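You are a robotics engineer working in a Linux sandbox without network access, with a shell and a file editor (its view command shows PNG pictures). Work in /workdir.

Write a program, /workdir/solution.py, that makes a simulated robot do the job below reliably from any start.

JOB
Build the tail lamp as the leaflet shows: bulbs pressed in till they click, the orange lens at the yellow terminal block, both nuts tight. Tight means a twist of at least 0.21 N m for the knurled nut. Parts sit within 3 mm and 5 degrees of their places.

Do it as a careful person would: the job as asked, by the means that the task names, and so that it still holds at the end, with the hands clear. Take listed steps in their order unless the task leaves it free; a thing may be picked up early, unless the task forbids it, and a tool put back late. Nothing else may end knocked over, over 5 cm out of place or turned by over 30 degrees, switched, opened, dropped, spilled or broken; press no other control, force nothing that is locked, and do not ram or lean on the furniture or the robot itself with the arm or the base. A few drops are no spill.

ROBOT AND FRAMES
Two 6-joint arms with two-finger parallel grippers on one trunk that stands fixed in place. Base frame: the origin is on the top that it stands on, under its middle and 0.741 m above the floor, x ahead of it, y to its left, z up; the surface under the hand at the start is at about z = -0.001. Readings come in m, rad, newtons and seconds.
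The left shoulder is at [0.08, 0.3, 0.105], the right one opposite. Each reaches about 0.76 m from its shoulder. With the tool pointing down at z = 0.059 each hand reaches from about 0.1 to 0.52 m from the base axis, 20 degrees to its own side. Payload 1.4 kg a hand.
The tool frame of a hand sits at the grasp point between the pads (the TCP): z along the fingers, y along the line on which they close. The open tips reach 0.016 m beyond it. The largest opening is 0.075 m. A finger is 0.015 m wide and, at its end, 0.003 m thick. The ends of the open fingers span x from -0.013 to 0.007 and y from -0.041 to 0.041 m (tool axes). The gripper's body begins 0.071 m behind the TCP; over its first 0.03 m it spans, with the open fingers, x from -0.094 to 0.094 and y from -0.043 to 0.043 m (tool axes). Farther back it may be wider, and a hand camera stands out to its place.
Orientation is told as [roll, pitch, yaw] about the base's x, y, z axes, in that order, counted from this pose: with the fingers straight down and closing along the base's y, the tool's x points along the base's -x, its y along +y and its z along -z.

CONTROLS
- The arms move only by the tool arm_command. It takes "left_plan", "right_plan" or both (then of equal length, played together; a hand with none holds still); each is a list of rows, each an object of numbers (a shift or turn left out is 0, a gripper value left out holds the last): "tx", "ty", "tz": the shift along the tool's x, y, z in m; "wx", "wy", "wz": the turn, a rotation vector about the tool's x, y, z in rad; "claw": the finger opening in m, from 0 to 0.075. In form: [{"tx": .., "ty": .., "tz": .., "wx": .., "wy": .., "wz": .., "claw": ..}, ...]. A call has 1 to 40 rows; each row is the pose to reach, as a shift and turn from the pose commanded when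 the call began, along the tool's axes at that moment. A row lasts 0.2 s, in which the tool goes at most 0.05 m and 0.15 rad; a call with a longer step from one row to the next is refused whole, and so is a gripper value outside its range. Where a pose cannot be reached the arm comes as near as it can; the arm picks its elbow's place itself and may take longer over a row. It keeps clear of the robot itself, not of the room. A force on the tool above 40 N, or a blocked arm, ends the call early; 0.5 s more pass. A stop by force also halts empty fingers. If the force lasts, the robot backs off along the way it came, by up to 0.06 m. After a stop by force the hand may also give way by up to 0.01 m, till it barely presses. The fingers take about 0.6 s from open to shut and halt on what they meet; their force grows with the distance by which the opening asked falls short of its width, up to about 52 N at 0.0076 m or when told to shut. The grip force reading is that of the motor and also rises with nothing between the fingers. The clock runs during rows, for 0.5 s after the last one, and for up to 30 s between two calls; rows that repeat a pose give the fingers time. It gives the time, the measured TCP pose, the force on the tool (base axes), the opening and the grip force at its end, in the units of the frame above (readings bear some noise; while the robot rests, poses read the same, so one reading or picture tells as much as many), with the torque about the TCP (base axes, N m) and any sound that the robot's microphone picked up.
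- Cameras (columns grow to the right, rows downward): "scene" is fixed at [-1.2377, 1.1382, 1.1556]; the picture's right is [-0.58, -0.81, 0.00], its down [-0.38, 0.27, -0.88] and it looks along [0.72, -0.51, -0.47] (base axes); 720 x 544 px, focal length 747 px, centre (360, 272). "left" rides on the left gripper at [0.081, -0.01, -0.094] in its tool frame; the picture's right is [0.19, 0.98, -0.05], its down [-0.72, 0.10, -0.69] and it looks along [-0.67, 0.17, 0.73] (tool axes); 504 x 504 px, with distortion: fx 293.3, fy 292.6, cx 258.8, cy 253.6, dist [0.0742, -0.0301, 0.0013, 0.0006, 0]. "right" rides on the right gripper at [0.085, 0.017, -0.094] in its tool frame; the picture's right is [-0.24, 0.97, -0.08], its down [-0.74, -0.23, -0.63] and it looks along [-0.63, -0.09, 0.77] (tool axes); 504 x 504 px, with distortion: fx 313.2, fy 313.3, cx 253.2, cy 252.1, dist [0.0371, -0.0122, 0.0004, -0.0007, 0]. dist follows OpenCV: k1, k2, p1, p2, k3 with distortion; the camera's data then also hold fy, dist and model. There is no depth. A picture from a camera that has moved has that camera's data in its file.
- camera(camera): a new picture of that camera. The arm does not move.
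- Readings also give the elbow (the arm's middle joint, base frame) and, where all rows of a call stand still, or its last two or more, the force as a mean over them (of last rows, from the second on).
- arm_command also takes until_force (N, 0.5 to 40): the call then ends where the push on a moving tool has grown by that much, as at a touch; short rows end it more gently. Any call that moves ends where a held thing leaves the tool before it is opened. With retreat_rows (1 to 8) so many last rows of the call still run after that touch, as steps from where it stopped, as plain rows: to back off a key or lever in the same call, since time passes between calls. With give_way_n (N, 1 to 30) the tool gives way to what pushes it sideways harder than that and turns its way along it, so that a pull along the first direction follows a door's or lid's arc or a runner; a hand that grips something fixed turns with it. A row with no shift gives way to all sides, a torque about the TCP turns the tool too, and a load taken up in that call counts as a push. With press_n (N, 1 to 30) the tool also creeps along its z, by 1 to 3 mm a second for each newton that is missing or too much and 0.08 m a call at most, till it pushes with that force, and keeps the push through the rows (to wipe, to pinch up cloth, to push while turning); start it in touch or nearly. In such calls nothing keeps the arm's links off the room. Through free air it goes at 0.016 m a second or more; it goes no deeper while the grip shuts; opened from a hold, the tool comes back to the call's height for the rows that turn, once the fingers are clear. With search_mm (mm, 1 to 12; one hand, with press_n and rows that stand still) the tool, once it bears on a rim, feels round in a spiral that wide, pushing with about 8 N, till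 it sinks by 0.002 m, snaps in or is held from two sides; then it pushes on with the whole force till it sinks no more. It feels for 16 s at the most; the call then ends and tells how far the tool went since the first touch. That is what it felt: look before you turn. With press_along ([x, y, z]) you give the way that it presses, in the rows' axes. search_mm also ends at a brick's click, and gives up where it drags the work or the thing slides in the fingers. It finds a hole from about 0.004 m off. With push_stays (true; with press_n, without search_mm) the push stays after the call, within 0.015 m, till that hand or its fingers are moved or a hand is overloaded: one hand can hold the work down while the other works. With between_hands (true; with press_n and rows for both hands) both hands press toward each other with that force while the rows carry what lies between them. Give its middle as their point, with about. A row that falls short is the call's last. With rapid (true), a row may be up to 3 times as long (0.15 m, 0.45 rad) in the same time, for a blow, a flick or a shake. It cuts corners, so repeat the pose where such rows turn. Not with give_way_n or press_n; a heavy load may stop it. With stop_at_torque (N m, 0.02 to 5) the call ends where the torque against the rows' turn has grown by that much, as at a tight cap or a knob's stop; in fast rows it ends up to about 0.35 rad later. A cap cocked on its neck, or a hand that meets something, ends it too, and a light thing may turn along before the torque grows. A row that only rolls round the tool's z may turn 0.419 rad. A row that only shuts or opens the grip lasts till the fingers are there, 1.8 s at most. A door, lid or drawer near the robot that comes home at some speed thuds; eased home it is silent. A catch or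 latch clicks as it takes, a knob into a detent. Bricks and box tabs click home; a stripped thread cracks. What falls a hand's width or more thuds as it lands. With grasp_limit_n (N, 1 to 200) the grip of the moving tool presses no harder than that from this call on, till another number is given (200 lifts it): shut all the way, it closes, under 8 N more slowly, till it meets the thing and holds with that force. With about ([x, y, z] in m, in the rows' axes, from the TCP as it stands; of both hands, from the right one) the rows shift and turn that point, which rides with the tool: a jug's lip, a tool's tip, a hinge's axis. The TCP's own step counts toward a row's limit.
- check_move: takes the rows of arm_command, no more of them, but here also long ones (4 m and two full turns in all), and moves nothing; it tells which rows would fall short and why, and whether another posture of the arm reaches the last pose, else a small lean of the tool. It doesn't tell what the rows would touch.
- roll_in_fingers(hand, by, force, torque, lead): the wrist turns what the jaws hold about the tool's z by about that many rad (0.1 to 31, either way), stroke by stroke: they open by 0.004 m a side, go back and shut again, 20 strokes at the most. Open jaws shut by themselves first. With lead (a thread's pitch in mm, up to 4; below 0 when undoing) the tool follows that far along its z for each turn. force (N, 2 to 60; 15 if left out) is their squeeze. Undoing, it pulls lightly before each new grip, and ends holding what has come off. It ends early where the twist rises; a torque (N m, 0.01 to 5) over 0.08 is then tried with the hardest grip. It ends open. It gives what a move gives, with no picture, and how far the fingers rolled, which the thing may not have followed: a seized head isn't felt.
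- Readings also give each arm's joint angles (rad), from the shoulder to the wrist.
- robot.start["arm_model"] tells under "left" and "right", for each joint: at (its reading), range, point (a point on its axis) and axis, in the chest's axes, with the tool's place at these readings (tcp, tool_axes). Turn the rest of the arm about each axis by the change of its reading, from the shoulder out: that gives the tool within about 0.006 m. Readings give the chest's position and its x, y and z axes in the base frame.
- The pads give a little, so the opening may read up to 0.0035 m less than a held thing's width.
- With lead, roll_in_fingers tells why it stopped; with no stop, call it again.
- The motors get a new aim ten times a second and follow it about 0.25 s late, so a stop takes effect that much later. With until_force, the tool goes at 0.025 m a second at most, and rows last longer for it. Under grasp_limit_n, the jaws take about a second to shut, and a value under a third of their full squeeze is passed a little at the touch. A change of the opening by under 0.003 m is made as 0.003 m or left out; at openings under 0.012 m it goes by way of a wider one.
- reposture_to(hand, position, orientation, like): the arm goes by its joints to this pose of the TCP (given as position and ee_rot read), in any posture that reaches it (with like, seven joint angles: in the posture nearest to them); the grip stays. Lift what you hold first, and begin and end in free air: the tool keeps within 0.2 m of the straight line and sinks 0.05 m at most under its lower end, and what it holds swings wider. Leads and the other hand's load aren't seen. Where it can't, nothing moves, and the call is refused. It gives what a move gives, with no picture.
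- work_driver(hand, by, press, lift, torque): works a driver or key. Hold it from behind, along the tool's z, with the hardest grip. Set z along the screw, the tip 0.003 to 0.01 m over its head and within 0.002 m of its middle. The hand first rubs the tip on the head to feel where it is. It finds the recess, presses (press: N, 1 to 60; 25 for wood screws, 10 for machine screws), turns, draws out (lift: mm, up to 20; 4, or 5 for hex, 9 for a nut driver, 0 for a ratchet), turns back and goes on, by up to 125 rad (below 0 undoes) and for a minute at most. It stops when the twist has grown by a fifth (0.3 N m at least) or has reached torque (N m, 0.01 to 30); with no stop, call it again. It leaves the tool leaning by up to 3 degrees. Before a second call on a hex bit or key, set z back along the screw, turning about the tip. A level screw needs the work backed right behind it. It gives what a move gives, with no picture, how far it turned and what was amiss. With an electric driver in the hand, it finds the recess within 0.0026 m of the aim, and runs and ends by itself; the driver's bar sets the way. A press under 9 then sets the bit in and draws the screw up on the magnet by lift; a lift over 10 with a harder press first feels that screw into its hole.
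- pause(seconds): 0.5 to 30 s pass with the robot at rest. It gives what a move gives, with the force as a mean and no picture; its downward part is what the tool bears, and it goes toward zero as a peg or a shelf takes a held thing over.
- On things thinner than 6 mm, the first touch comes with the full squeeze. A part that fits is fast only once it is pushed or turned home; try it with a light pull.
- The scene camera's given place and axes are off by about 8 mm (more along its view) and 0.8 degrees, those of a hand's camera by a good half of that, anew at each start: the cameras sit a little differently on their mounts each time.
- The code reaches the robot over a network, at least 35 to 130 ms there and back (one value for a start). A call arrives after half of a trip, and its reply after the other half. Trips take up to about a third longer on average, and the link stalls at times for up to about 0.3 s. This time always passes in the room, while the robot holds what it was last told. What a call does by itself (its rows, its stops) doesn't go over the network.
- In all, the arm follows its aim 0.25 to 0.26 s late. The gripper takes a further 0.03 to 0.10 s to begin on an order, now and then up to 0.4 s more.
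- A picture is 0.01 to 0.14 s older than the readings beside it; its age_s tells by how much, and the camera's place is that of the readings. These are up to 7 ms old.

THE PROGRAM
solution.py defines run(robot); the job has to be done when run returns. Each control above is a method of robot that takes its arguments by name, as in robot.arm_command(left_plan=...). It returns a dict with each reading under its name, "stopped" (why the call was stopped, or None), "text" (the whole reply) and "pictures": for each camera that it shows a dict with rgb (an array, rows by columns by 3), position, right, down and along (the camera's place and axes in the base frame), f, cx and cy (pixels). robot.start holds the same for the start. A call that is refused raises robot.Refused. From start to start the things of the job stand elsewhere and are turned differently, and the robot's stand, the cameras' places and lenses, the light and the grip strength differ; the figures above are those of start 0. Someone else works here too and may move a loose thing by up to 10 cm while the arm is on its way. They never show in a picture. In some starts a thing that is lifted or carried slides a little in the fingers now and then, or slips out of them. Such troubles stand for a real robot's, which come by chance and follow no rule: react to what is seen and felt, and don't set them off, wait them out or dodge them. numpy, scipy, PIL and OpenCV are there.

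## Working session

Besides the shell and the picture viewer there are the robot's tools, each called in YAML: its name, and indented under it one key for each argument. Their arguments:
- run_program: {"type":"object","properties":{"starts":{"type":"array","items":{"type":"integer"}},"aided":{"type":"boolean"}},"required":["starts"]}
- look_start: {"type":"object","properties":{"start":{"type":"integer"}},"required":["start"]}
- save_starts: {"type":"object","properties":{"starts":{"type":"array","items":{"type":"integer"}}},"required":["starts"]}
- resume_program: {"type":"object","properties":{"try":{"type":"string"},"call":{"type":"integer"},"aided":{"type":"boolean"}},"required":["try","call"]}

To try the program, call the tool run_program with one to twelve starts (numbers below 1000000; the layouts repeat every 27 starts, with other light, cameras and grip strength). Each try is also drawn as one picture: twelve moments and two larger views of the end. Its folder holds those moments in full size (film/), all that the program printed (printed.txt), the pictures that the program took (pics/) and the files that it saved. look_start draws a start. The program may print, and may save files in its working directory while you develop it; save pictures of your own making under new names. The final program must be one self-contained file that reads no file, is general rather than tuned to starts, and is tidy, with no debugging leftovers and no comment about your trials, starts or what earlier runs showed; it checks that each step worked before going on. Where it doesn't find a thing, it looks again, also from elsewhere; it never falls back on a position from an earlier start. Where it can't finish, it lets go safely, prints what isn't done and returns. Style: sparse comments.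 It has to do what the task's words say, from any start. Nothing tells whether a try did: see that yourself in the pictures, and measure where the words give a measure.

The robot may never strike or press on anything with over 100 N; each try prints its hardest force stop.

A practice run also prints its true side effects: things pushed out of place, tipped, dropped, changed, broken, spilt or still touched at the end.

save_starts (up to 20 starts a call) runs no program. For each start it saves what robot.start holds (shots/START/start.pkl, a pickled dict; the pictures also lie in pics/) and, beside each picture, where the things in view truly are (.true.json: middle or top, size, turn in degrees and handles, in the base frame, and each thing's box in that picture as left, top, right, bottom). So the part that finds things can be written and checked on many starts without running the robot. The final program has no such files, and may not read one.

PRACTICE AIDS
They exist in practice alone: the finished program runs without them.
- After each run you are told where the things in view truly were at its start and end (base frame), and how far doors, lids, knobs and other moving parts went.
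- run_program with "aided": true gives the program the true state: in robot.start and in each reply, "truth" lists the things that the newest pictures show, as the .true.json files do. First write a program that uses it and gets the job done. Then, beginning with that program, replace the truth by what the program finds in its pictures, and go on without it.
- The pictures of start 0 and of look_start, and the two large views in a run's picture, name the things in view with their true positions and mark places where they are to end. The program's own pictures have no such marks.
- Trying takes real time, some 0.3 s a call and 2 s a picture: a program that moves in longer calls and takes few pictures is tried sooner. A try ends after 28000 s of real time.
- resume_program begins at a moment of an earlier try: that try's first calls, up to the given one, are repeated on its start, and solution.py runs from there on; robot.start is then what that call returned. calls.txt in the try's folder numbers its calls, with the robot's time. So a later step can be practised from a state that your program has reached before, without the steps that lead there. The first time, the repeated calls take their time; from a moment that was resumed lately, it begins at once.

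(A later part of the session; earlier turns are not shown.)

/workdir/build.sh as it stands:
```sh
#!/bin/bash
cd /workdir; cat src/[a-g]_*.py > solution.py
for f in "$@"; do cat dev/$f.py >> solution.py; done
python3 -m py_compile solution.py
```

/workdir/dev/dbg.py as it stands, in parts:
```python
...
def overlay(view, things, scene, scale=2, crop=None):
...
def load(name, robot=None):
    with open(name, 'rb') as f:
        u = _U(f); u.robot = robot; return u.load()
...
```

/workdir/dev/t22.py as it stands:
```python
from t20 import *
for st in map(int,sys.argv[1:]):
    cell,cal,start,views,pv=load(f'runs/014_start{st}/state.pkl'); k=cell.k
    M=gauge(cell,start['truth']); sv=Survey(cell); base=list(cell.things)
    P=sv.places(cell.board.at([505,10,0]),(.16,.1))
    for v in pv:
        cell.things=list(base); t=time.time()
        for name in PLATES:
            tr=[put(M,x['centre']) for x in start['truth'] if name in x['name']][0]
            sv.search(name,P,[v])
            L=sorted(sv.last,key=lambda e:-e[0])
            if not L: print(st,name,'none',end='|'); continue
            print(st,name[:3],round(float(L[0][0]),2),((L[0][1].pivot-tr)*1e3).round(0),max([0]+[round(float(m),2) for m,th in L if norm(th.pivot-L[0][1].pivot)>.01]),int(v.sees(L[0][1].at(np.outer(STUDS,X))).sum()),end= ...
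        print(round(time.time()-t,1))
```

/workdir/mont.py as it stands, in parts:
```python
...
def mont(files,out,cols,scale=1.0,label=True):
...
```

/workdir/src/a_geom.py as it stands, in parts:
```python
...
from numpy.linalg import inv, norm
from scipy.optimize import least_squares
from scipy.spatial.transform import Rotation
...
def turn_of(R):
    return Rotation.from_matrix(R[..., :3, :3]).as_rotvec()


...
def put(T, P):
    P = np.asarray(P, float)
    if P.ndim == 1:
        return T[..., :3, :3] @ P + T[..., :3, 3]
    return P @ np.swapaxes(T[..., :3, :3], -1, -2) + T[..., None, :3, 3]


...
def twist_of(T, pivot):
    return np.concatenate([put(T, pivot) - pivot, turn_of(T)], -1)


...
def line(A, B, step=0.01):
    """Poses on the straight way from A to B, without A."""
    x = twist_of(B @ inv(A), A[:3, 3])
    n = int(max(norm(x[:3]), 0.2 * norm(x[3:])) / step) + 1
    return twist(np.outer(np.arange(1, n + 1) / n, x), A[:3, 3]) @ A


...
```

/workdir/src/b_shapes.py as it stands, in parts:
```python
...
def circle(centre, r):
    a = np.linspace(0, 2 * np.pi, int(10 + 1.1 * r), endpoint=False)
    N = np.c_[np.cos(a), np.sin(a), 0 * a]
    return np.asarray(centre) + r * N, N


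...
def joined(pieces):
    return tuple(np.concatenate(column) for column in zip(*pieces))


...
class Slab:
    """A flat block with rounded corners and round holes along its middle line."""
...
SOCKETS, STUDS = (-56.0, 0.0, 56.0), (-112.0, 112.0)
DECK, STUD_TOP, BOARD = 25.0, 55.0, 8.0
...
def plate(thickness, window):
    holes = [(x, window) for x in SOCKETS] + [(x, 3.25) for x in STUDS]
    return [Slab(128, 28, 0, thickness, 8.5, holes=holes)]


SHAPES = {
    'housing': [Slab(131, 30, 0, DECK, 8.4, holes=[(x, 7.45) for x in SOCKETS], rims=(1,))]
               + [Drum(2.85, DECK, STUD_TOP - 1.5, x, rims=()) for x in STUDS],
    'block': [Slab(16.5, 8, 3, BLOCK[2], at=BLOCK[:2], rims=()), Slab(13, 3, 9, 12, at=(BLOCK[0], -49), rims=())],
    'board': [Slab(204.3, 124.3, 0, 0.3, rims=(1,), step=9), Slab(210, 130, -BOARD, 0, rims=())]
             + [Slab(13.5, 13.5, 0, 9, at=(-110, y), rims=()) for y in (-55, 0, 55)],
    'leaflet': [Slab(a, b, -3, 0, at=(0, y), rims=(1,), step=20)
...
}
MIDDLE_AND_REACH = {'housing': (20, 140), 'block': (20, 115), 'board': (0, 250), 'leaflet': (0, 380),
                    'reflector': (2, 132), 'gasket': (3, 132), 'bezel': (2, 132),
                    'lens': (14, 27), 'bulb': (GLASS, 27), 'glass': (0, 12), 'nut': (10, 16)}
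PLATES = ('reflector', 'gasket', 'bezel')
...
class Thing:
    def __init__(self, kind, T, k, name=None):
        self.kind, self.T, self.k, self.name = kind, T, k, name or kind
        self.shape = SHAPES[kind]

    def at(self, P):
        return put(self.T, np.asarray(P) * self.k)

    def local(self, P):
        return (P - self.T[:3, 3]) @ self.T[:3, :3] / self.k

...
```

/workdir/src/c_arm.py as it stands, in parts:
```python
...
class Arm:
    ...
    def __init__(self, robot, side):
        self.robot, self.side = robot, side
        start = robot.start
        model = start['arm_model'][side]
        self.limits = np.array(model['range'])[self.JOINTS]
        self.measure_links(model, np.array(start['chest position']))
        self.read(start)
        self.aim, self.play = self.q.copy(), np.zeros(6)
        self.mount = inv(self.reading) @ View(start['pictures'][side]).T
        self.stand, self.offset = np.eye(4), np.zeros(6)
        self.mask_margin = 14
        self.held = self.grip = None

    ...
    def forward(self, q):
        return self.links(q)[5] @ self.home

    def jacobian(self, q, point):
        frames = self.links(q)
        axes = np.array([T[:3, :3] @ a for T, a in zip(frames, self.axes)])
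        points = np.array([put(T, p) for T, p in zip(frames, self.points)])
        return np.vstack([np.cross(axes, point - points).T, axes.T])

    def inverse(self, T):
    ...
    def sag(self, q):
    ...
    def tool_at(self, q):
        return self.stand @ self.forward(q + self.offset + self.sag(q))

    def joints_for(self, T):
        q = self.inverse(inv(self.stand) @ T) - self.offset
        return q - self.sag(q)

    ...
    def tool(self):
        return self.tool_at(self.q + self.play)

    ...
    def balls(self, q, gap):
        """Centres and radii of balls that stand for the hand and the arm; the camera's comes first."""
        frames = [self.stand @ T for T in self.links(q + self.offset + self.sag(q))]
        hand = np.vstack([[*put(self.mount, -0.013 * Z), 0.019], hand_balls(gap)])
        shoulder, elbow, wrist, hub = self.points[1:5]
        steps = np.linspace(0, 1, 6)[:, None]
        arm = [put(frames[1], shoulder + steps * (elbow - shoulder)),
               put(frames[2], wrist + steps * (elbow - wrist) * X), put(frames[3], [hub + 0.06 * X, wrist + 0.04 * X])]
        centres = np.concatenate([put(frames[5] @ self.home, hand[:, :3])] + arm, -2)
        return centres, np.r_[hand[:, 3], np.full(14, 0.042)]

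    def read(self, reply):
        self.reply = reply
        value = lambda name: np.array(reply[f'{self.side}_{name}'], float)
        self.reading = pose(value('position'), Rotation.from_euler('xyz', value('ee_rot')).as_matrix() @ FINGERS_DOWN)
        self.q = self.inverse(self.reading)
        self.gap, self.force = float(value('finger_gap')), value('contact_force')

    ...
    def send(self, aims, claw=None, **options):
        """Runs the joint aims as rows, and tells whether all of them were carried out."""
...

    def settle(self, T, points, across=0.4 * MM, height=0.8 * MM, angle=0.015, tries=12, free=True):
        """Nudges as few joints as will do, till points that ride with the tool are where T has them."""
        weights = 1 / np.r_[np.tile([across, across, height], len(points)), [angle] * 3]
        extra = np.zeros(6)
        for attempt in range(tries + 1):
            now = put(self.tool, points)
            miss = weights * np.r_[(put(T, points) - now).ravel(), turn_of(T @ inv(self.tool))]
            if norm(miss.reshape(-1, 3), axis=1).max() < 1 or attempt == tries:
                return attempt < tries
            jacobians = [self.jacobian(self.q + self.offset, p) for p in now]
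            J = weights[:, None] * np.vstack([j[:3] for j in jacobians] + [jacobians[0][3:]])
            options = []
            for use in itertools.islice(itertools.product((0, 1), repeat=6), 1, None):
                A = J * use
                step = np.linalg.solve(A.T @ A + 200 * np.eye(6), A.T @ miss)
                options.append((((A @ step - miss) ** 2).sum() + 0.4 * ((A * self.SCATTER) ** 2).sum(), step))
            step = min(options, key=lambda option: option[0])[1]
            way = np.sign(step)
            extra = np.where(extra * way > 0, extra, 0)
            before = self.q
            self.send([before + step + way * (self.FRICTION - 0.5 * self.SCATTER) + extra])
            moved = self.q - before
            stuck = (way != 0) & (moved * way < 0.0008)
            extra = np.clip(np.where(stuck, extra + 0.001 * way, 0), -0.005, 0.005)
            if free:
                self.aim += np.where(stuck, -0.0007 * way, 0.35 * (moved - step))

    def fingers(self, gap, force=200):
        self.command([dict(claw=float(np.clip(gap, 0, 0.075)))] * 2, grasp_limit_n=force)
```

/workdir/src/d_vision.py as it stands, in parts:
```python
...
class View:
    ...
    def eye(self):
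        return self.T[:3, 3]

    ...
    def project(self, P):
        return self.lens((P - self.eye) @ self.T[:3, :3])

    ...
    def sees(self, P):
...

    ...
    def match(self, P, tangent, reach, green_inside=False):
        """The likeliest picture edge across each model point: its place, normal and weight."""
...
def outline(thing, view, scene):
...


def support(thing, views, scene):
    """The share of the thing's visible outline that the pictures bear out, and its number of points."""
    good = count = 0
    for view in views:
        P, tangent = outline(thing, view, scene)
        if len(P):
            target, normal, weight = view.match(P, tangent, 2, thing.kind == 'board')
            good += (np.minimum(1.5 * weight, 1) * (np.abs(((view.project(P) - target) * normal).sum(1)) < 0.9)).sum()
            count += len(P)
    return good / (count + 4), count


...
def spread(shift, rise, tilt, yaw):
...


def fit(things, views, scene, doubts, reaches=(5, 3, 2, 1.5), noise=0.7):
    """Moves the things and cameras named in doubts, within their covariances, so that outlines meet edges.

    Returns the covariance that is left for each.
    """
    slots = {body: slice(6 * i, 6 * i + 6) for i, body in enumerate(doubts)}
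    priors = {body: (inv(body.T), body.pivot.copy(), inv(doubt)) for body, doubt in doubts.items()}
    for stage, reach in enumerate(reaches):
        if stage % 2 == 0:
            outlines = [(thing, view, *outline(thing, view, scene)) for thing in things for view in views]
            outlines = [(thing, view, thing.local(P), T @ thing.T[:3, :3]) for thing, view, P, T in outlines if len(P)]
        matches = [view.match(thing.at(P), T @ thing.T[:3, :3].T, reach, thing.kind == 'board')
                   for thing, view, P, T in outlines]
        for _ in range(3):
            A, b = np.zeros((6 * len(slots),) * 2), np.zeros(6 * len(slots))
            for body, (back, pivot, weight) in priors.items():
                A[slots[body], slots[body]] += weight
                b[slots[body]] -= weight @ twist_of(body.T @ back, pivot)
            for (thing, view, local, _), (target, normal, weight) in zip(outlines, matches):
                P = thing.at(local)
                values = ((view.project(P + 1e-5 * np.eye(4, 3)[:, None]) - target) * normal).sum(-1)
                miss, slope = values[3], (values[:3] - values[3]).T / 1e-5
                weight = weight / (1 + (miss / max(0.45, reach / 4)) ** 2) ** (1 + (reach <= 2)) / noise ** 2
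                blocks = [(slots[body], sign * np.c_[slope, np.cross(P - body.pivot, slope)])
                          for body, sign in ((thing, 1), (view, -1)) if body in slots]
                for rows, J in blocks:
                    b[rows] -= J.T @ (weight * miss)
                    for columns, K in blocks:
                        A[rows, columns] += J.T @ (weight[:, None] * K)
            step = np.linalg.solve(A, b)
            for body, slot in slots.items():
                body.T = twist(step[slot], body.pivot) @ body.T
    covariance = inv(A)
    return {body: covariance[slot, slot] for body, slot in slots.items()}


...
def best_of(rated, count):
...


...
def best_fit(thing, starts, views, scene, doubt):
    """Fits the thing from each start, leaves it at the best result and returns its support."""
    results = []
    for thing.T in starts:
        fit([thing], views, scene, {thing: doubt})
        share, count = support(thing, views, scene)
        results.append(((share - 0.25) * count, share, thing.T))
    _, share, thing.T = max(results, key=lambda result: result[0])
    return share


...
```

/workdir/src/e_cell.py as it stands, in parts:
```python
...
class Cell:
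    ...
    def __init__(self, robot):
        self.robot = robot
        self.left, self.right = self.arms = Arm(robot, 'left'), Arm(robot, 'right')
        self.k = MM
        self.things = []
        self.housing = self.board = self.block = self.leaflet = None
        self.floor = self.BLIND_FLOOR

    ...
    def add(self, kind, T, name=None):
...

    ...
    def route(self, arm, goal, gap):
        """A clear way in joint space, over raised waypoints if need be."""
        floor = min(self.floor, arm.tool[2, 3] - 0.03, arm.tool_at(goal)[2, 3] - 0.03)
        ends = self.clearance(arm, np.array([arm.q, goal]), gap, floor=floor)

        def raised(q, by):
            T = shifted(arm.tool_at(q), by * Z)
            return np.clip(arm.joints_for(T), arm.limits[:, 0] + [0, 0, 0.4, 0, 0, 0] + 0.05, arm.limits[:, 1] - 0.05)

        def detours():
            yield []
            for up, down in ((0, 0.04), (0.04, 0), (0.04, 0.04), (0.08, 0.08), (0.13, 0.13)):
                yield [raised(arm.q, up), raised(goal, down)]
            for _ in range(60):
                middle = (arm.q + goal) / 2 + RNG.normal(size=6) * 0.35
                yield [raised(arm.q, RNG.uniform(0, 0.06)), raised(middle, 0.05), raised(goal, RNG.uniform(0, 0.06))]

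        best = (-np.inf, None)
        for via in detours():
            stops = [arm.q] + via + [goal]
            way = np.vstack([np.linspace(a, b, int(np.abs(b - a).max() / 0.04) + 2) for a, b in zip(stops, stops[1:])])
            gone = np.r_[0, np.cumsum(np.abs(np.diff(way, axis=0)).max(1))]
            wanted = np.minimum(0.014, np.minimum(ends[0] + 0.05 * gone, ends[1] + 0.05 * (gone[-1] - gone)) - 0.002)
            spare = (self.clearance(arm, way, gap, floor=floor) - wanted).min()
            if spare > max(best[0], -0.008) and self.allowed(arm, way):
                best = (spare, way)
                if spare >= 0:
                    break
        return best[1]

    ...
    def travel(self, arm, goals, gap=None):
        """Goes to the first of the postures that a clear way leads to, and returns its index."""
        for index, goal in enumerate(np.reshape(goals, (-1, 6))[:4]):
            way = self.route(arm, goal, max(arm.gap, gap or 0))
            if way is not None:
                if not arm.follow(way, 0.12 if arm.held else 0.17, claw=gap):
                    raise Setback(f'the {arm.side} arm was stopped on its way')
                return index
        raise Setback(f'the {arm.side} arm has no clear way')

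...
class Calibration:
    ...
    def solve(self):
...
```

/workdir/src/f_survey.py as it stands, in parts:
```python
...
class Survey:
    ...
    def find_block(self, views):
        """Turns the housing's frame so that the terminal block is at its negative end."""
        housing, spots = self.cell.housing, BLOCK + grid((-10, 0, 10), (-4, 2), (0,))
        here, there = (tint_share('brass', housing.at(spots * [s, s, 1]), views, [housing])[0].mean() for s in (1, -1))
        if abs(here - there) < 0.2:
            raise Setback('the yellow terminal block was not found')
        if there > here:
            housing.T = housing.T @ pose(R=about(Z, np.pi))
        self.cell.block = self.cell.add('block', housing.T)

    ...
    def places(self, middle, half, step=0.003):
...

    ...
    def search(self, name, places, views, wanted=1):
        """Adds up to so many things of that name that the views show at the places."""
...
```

```bash
cd /workdir && python3 - <<'EOF'
import re
def sub(path, old, new):
    s=open(path).read(); assert old in s,(path,old); open(path,'w').write(s.replace(old,new))
open('/workdir/ed.py','w').write('''def sub(path, old, new):
    path='/workdir/src/'+[f for f in __import__('os').listdir('/workdir/src') if f.startswith(path+'_')][0] if len(path)==1 else path
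    s=open(path).read(); assert s.count(old)==1,(path,s.count(old),old); open(path,'w').write(s.replace(old,new))
def cut(path, a, b, new):
    path='/workdir/src/'+[f for f in __import__('os').listdir('/workdir/src') if f.startswith(path+'_')][0] if len(path)==1 else path
    s=open(path).read(); assert s.count(a)==1,(a,s.count(a)); i=s.index(a); j=len(s) if b is None else s.index(b,i+1); open(path,'w').write(s[:i]+new+s[j:])
''')
from ed import sub,cut
sub('b','''        self.kind, self.T, self.k, self.name = kind, T, k, name or kind
        self.shape = SHAPES[kind]
''','''        self.kind, self.k, self.name, self.shape = kind, k, name or kind, SHAPES[kind]
        self.carrier, self.relative = None, T

    @property
    def T(self):
        return self.carrier.T @ self.relative if self.carrier else self.relative

    @T.setter
    def T(self, T):
        self.relative = inv(self.carrier.T) @ T if self.carrier else T

    def ride(self, carrier):
        """From now on the thing moves with the carrier, or by itself if that is None."""
        self.carrier, self.T = carrier, self.T
        return self
''')
sub('b',''', Slab(210, 130, -BOARD, 0, rims=())]
             + [Slab(13.5''',''', Slab(210, 130, -BOARD, 0, rims=())],
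    'holders': [Slab(13.5''')
sub('b',"'board': (0, 250), 'leaflet': (0, 380),\n                    ","'board': (0, 250), 'holders': (0, 145),\n                    'leaflet': (0, 380), ")
sub('d','''def support(thing, views, scene):
    """The share of the thing's visible outline that the pictures bear out, and its number of points."""
    good = count = 0
    for view in views:
        P, tangent = outline(thing, view, scene)
        if len(P):
            target, normal, weight = view.match(P, tangent, 2, thing.kind == 'board')
            good += (np.minimum(1.5 * weight, 1) * (np.abs(((view.project(P) - target) * normal).sum(1)) < 0.9)).sum()
            count += len(P)
    return good / (count + 4), count
''','''def agreement(thing, views, scene):
    """The visible points of the thing's outline, and how far the pictures bear out each."""
    pieces = [(np.zeros((0, 3)), np.zeros(0))]
    for view in views:
        P, tangent = outline(thing, view, scene)
        if len(P):
            target, normal, weight = view.match(P, tangent, 2, thing.kind == 'board')
            near = np.abs(((view.project(P) - target) * normal).sum(1)) < 0.9
            pieces.append((P, np.minimum(1.5 * weight, 1) * near))
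    return joined(pieces)


def support(thing, views, scene):
    """The share of the thing's visible outline that the pictures bear out, and its number of points."""
    good = agreement(thing, views, scene)[1]
    return good.sum() / (len(good) + 4), len(good)
''')
sub('d','''    priors = {body: (inv(body.T), body.pivot.copy(), inv(doubt)) for body, doubt in doubts.items()}
''','''    prior, moved = block_diag(*map(inv, doubts.values())), np.zeros(6 * len(slots))
''')
sub('d','''            A, b = np.zeros((6 * len(slots),) * 2), np.zeros(6 * len(slots))
            for body, (back, pivot, weight) in priors.items():
                A[slots[body], slots[body]] += weight
                b[slots[body]] -= weight @ twist_of(body.T @ back, pivot)
''','''            A, b = prior.copy(), -prior @ moved
''')
sub('d',"((thing, 1), (view, -1)) if","((thing, 1), (thing.carrier, 1), (view, -1)) if")
sub('d','''            step = np.linalg.solve(A, b)
''','''            step = np.linalg.solve(A, b)
            moved += step
''')
sub('a',"from scipy.optimize","from scipy.linalg import block_diag\nfrom scipy.optimize")
sub('f','''    share, count = support(thing, views, scene)
    for tint''','''    P, good = agreement(thing, views, scene)
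    share, count = good.sum() / (len(good) + 4), len(good)
    if thing.kind in PLATES:
        x, y, _ = thing.local(P).T
        features = [good[(np.digitize(x, (-90, -28, 28, 90)) == i) & (np.abs(y) < 27)] for i in range(5)]
        shares = [feature.mean() for feature in features if len(feature) > 7]
        share = (share + min(shares)) / 2 + 0.05 if len(shares) > 2 else 0
    for tint''')
sub('f',"self.cell.block = self.cell.add('block', housing.T)","self.cell.add('block', housing.T).ride(housing)")
sub('e',"self.housing = self.board = self.block = self.leaflet = None","self.housing = self.board = self.leaflet = None")
EOF
cat >> dev/dbg.py <<'EOF'
def _tset(self, d):
    if 'T' in d: d['relative'] = d.pop('T'); d['carrier'] = None
    self.__dict__.update(d); self.shape = SHAPES[self.kind]
Thing.__setstate__ = _tset
EOF
./build.sh dbg; OMP_NUM_THREADS=1 python3 dev/t22.py 0 5 7 > /tmp/a.txt & OMP_NUM_THREADS=1 python3 dev/t22.py 8 10 12 > /tmp/b.txt; wait; cat /tmp/a.txt /tmp/b.txt; head -5 runs/014_start5/calls.txt | cut -c1-200; tail -2 runs/014_start5/calls.txt | cut -c1-200
```

```text
0 ref 0.64 [ 1. -2.  1.] 0.35 1 | 0 gas 0.65 [ 1. -1.  2.] 0.28 2 | 0 bez 0.47 [ 1. -0.  3.] 0.3 1 | 1.1
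0 ref 0.71 [ 2. -1.  2.] 0.43 1 | 0 gas 0.68 [2. 0. 2.] 0.43 1 | 0 bez 0.59 [1. 2. 5.] 0.32 1 | 1.0
0 ref 0.71 [ 3. -2.  2.] 0.39 2 | 0 gas 0.68 [ 3. -1.  3.] 0.32 2 | 0 bez 0.42 [ 0. -0.  3.] 0.09 1 | 1.0
0 ref 0.43 [ -2. -59.   3.] 0.36 1 | 0 gas 0.63 [ 3. -0.  2.] 0.3 1 | 0 bez 0.61 [1. 0. 7.] 0.37 1 | 0.9
5 ref 0.64 [ 5. -1.  2.] 0.41 2 | 5 gas 0.67 [ 5. -1.  2.] 0.32 2 | 5 bez 0.51 [4. 0. 4.] 0.34 1 | 0.9
5 ref 0.69 [ 4. -0.  2.] 0.38 0 | 5 gas 0.66 [ 4. -0.  2.] 0.29 2 | 5 bez 0.61 [4. 2. 3.] 0.35 2 | 1.0
5 ref 0.73 [ 4. -1.  2.] 0.4 2 | 5 gas 0.68 [ 4. -1.  2.] 0.32 1 | 5 bez 0.67 [3. 0. 4.] 0.31 1 | 1.0
5 ref 0.8 [ 4. -0.  2.] 0.46 1 | 5 gas 0.64 [ 4. -0.  2.] 0.31 2 | 5 bez 0.73 [4. 1. 4.] 0.39 2 | 1.0
7 ref 0.67 [ 1. -2.  2.] 0.35 2 | 7 gas 0.67 [ 2. -1.  2.] 0.29 2 | 7 bez 0.5 [ 2. -2.  4.] 0.31 2 | 1.0
7 ref 0.65 [ 1. -1.  1.] 0.34 2 | 7 gas 0.72 [ 2. -1.  2.] 0.32 2 | 7 bez 0.61 [ 1. -1.  4.] 0.42 2 | 1.0
7 ref 0.78 [ 1. -2.  2.] 0.41 1 | 7 gas 0.74 [ 1. -1.  3.] 0.31 2 | 7 bez 0.57 [ 1. -2.  4.] 0.43 1 | 1.1
7 ref 0.8 [ 0. -1.  3.] 0.34 1 | 7 gas 0.66 [ 1. -0.  3.] 0.21 2 | 7 bez 0.7 [ 1. -0.  4.] 0.37 2 | 1.0
8 ref 0.36 [87. -6.  4.] 0.3 2 | 8 gas 0.68 [ 3. -2.  2.] 0.3 2 | 8 bez 0.54 [ 3. -1.  3.] 0.29 0 | 0.9
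8 ref 0.76 [ 2. -2.  2.] 0.4 1 | 8 gas 0.68 [ 2. -1.  2.] 0.27 2 | 8 bez 0.57 [ 2. -1.  3.] 0.29 2 | 1.1
8 ref 0.76 [ 4. -2.  3.] 0.39 2 | 8 gas 0.72 [ 3. -1.  4.] 0.32 2 | 8 bez 0.53 [ 3. -2.  5.] 0.34 1 | 1.1
8 ref 0.8 [ 3. -3.  2.] 0.38 1 | 8 gas 0.63 [ 3. -2.  2.] 0.3 2 | 8 bez 0.67 [ 3. -1.  4.] 0.37 2 | 1.1
10 ref 0.8 [0. 1. 1.] 0.32 2 | 10 gas 0.69 [1. 1. 2.] 0.17 2 | 10 bez 0.61 [ 1. -0.  4.] 0.29 2 | 1.0
10 ref 0.71 [ 0. -0.  1.] 0.39 1 | 10 gas 0.66 [ 2. -0.  2.] 0.26 2 | 10 bez 0.67 [ 1. -0.  3.] 0.21 2 | 1.0
10 ref 0.78 [1. 0. 2.] 0.3 2 | 10 gas 0.72 [2. 0. 2.] 0.3 1 | 10 bez 0.67 [ 2. -0.  4.] 0.31 1 | 1.0
10 ref 0.39 [77. -4.  4.] 0.34 2 | 10 gas 0.71 [2. 1. 2.] 0.26 2 | 10 bez 0.69 [2. 0. 3.] 0.1 2 | 1.0
12 ref 0.63 [ 5. -2.  2.] 0.28 2 | 12 gas 0.71 [ 6. -2.  3.] 0.33 0 | 12 bez 0.49 [ 6. -1.  2.] 0.25 1 | 1.0
12 ref 0.66 [ 3. -1.  0.] 0.41 0 | 12 gas 0.65 [ 4. -0.  1.] 0.33 2 | 12 bez 0.51 [4. 1. 5.] 0.39 1 | 1.0
12 ref 0.75 [ 4. -1.  2.] 0.39 1 | 12 gas 0.68 [ 4. -0.  2.] 0.42 1 | 12 bez 0.52 [4. 1. 5.] 0.35 1 | 1.0
12 ref 0.73 [ 5. -2.  2.] 0.48 0 | 12 gas 0.65 [ 5. -2.  2.] 0.37 1 | 12 bez 0.68 [ 5. -1.  4.] 0.55 1 | 1.0
1 0.1 s check_move
2 5.1 s arm_command
3 5.2 s camera
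4 6.0 s check_move
5 7.7 s arm_command
95 128.5 s arm_command
96 128.6 s camera
```

```bash
cd /workdir && cat > dev/t23.py <<'EOF'
from t20 import *
ims=[]
for st,idx in ((0,2),(0,0),(7,0),(12,0),(5,0),(8,0)):
    cell,cal,start,views,pv=load(f'runs/014_start{st}/state.pkl'); k=cell.k
    sv=Survey(cell); v=pv[idx]
    sv.search('bezel',sv.places(cell.board.at([505,10,0]),(.16,.1)),[v])
    th=max(sv.last,key=lambda e:e[0])[1]
    xs=sorted([x for x in (-85,85,0) if v.sees(th.at([x,0,0]))],key=lambda x:norm(v.eye-th.at([x,0,0])))
    ims.append(overlay(v,[th],[],4,(th.at([xs[0],0,0]),600)))
mont(ims,'v/b.png',3)
EOF
OMP_NUM_THREADS=1 python3 dev/t23.py
```

```text
(no output)
```

View /workdir/v/b.png

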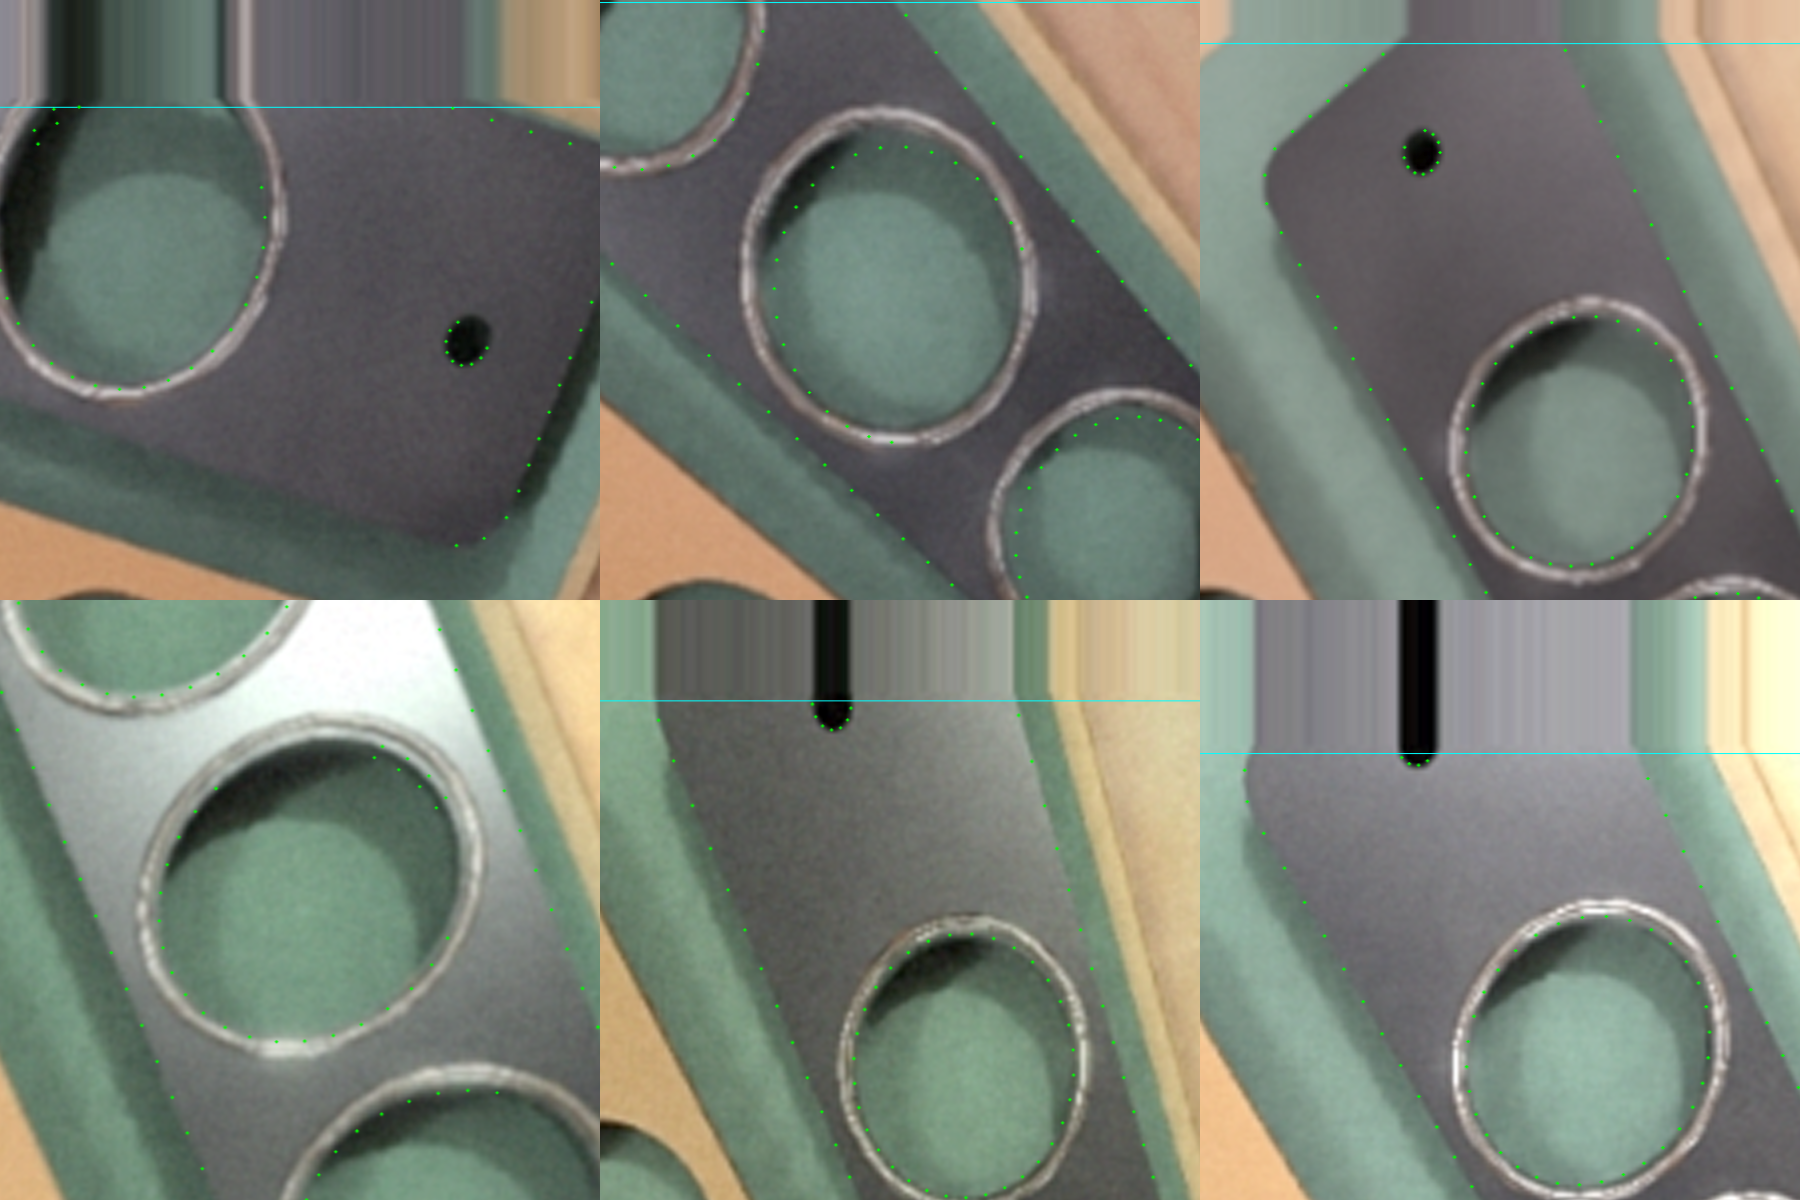

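```bash
cd /workdir && python3 - <<'EOF'
from ed import sub,cut
sub('b','''    """A flat block with rounded corners and round holes along its middle line."""

    def __init__(self, a, b, z0, z1, corner=0.5, at=(0, 0), holes=(), rims=(0, 1), step=7.0):''','''    """A flat block with rounded corners and holes along its middle line. Lips are holes that show no wall."""

    def __init__(self, a, b, z0, z1, corner=0.5, at=(0, 0), holes=(), lips=(), rims=(0, 1), step=7.0):''')
sub('b',"self.holes, self.rims = holes, rims","self.holes, self.lips, self.rims = holes, lips, rims")
sub('b','''        for x, r in holes:
            P, N = circle(x * X, r)
            pieces.append((P, -N))
        P, self.N = joined(pieces)
''','''        for (x, r), walled in [(hole, True) for hole in holes] + [(lip, False) for lip in lips]:
            P, N = circle(x * X, r)
            pieces.append((P, -N))
        P, self.N = joined(pieces)
        self.wall = (z1 - z0) * (np.arange(len(P), 0, -1) > sum(len(circle(Z, r)[0]) for _, r in lips))
''')
sub('b',"for (x, r), walled in [(hole, True) for hole in holes] + [(lip, False) for lip in lips]:","for x, r in (*holes, *lips):")
sub('b',"290 * (self.z[1] - self.z[0]) * (ray","290 * self.wall * (ray")
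sub('b','''> r + 0.2).any(0)
''','''> r + 0.2).any(0)
        for x, r in self.lips:
            hidden &= norm(ends[0] - [x, 0], axis=-1) > r + 0.2
''')
sub('b',"'bezel': plate(4.7, 21.2),","'bezel': [Slab(128, 28, 0, 4.7, 8.5, holes=STUD_HOLES, lips=[(x, r) for x in SOCKETS for r in (21.3, 23.6)])],")
cut('b',"\n\ndef plate(","SHAPES = {","STUD_HOLES = [(x, 3.25) for x in STUDS]\n")
sub('b',"plate(4, 9),","[Slab(128, 28, 0, 4, 8.5, holes=STUD_HOLES + [(x, 9) for x in SOCKETS])],")
sub('b',"plate(6, 21),","[Slab(128, 28, 0, 6, 8.5, holes=STUD_HOLES + [(x, 21) for x in SOCKETS])],")
EOF
cat > dev/t23.py <<'EOF'
from t20 import *
data=[]
for st in (0,5,7,8,10,12):
    cell,cal,start,views,pv=load(f'runs/014_start{st}/state.pkl'); k=cell.k
    sv=Survey(cell)
    for v in pv:
        sv.search('bezel',sv.places(cell.board.at([505,10,0]),(.16,.1)),[v])
        m,th=max(sv.last,key=lambda e:e[0]); data.append((th,v)); print(round(float(m),2),end=' '); v.maps={}; v.distances=None
def ev(r1,r2,th,a=128,b=28,rh=3.25):
    s=[]
    for t,v in data:
        t.shape=[Slab(a,b,4.7-th,4.7,8.5,holes=[(x,rh) for x in STUDS],lips=[(x,r) for x in SOCKETS for r in (r1,r2)])]
        T=t.T; fit([t],[v],[],{t:spread(.003,.003,.03,.03)},(2,1.5)); s.append(support(t,[v],[])[0]); t.T=T
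    return round(float(np.mean(s)),3)
print()
for r in (20.7,21,21.3,21.6): print('r1',r,ev(r,23.6,4.7))
for r in (23,23.3,23.6,23.9,24.2): print('r2',r,ev(21.3,r,4.7))
for r in (3,4,4.7,5.5,6.5,7.5): print('th',r,ev(21.3,23.6,r))
for r in (3,3.3,3.6): print('rh',r,ev(21.3,23.6,4.7,rh=r))
EOF
./build.sh dbg; OMP_NUM_THREADS=1 python3 dev/t23.py
```

```text
0.53 0.61 0.42 0.5 0.57 0.61 0.6 0.71 0.51 0.53 0.52 0.59 0.52 0.6 0.53 0.61 0.63 0.61 0.62 0.7 0.45 0.54 0.5 0.58 
r1 20.7 0.69
r1 21 0.717
r1 21.3 0.754
r1 21.6 0.779
r2 23 0.691
r2 23.3 0.723
r2 23.6 0.754
r2 23.9 0.811
r2 24.2 0.831
th 3 0.744
th 4 0.753
th 4.7 0.754
th 5.5 0.758
th 6.5 0.743
th 7.5 0.73
rh 3 0.756
rh 3.3 0.756
rh 3.6 0.747
```

```bash
cd /workdir && sed -i '/^for r in/d' dev/t23.py && cat >> dev/t23.py <<'EOF'
for r1 in (21.4,21.6,21.8,22): print(r1,[ev(r1,r2,5) for r2 in (24,24.2,24.4,24.6)])
for r in (4,4.5,5,5.5,6): print('th',r,ev(21.7,24.2,r))
EOF
OMP_NUM_THREADS=1 python3 dev/t23.py | tail -9
```

```text
21.4 [0.841, 0.843, 0.832, 0.807]
21.6 [0.848, 0.849, 0.835, 0.819]
21.8 [0.842, 0.852, 0.841, 0.821]
22 [0.836, 0.846, 0.837, 0.821]
th 4 0.847
th 4.5 0.849
th 5 0.85
th 5.5 0.855
th 6 0.852
```

```bash
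cd /workdir && python3 - <<'EOF'
from ed import sub,cut
sub('b',"Slab(128, 28, 0, 4.7, 8.5, holes=STUD_HOLES, lips=[(x, r) for x in SOCKETS for r in (21.3, 23.6)])","Slab(128, 28, 0, 5, 8.5, holes=STUD_HOLES, lips=[(x, r) for x in SOCKETS for r in (21.7, 24.2)])")
# arm: trim
sub('c',"self.stand, self.offset = np.eye(4), np.zeros(6)","self.stand, self.offset, self.trim = np.eye(4), np.zeros(6), np.eye(4)")
sub('c',"return self.stand @ self.forward(q + self.offset + self.sag(q))","return self.trim @ self.stand @ self.forward(q + self.offset + self.sag(q))")
sub('c',"self.inverse(inv(self.stand) @ T)","self.inverse(inv(self.trim @ self.stand) @ T)")
sub('c',"frames = [self.stand @ T for","frames = [self.trim @ self.stand @ T for")
cut('c',"    def settle(","    def fingers(",'''    def shoulder_step(self, q, drop):
        """The turn of the shoulder alone that lowers the tool by so much."""
        return -np.eye(6)[1] * drop / self.jacobian(q, self.forward(q)[:3, 3])[2, 1]

    def dip(self, drop, speed=0.01, **options):
        """Lowers the tool by the shoulder alone, so that the other joints stay as they were settled."""
        step = self.shoulder_step(self.q, drop)
        goal = np.where(step != 0, self.q + step + np.sign(step) * self.FRICTION, self.aim)
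        return self.send(np.linspace(self.aim, goal, int(abs(drop) / (0.2 * speed)) + 4)[1:], **options)

    def miss(self, T, points, tolerance):
        """How far points that ride with the tool are from where T has them, in tolerances, and its Jacobian.

        The tolerances are: across the way of a dip, in height, and in angle.
        """
        across, height, angle = tolerance
        now = put(self.tool, points)
        jacobians = [self.jacobian(self.q + self.offset, p) for p in now]
        shears = [np.eye(3) - np.outer(J[:3, 1] / J[2, 1] - Z, Z) for J in jacobians]
        W = block_diag(*[S / [[across], [across], [height]] for S in shears], np.eye(3) / angle)
        return (W @ np.r_[(put(T, points) - now).ravel(), turn_of(T @ inv(self.tool))],
                W @ np.vstack([J[:3] for J in jacobians] + [jacobians[0][3:]]))

    def error(self, T, points, tolerance):
        return norm(self.miss(T, points, tolerance)[0].reshape(-1, 3), axis=1).max()

    def settle(self, T, points, tolerance, tries=12, free=True):
        """Nudges as few joints as will do, till the points are within the tolerance."""
        extra = np.zeros(6)
        for _ in range(tries):
            if self.error(T, points, tolerance) < 1:
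                return True
            miss, J = self.miss(T, points, tolerance)
            options = []
            for use in itertools.islice(itertools.product((0, 1), repeat=6), 1, None):
                A = J * use
                step = np.linalg.solve(A.T @ A + 200 * np.eye(6), A.T @ miss)
                options.append((-((A @ step - miss) ** 2).sum() - 0.4 * ((A * self.SCATTER) ** 2).sum(), step))
            step, before = best_of(options, 1)[0], self.q
            way = np.sign(step)
            self.send([before + step + way * (self.FRICTION - 0.5 * self.SCATTER) + np.where(extra * way > 0, extra, 0)])
            moved = self.q - before
            stuck = (way != 0) & (moved * way < 0.0008)
            extra = np.clip(np.where(stuck, extra + 0.001 * way, 0), -0.005, 0.005)
            if free:
                self.aim += np.where(stuck, -0.0007 * way, 0.35 * (moved - step))
        return self.error(T, points, tolerance) < 1

''')
sub('e','''        for index, goal in enumerate(np.reshape(goals, (-1, 6))[:4]):
''','''        arm.trim = np.eye(4)
        for index, goal in enumerate(np.reshape(goals, (-1, 6))[:6]):
''')
sub('e','''        floor = min(self.floor, arm.tool[2, 3] - 0.03''','''        floor = min(self.floor, arm.tool[2, 3] - 0.03''')
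EOF
grep -n -B2 -A12 "check_move" runs/014_start12/calls.txt | sed -n 1,5p; awk '{print $NF}' runs/014_start12/calls.txt | uniq -c | sort -rn | head -5; grep -rh "fall short" runs/00*/printed.txt | cut -c1-700 | head -5
```

```text
1:1 0.1 s check_move
2:2 0.2 s check_move
3:3 0.3 s check_move
4:4 0.4 s check_move
5:5 0.4 s check_move
    157 check_move
     56 check_move
      2 check_move
      2 check_move
      1 check_move
{'stopped': None, 'text': 'left hand would fall short: row 2 (row 2: joint 4 at its end (1 is at the shoulder); short by 0.122 m and 0.0 rad; no clear posture reaches the last pose from here)', 'left hand would fall short': 'row 2 (row 2: joint 4 at its end (1 is at the shoulder); short by 0.122 m and 0.0 rad; no clear posture reaches the last pose from here)', 'pictures': {}}
{'stopped': None, 'text': 'left hand would fall short: row 2 (row 2: joint 4 at its end (1 is at the shoulder); short by 0.122 m and 0.0 rad; no clear posture reaches the last pose from here)', 'left hand would fall short': 'row 2 (row 2: joint 4 at its end (1 is at the shoulder); short by 0.122 m and 0.0 rad; no clear posture reaches the last pose from here)', 'pictures': {}}
```

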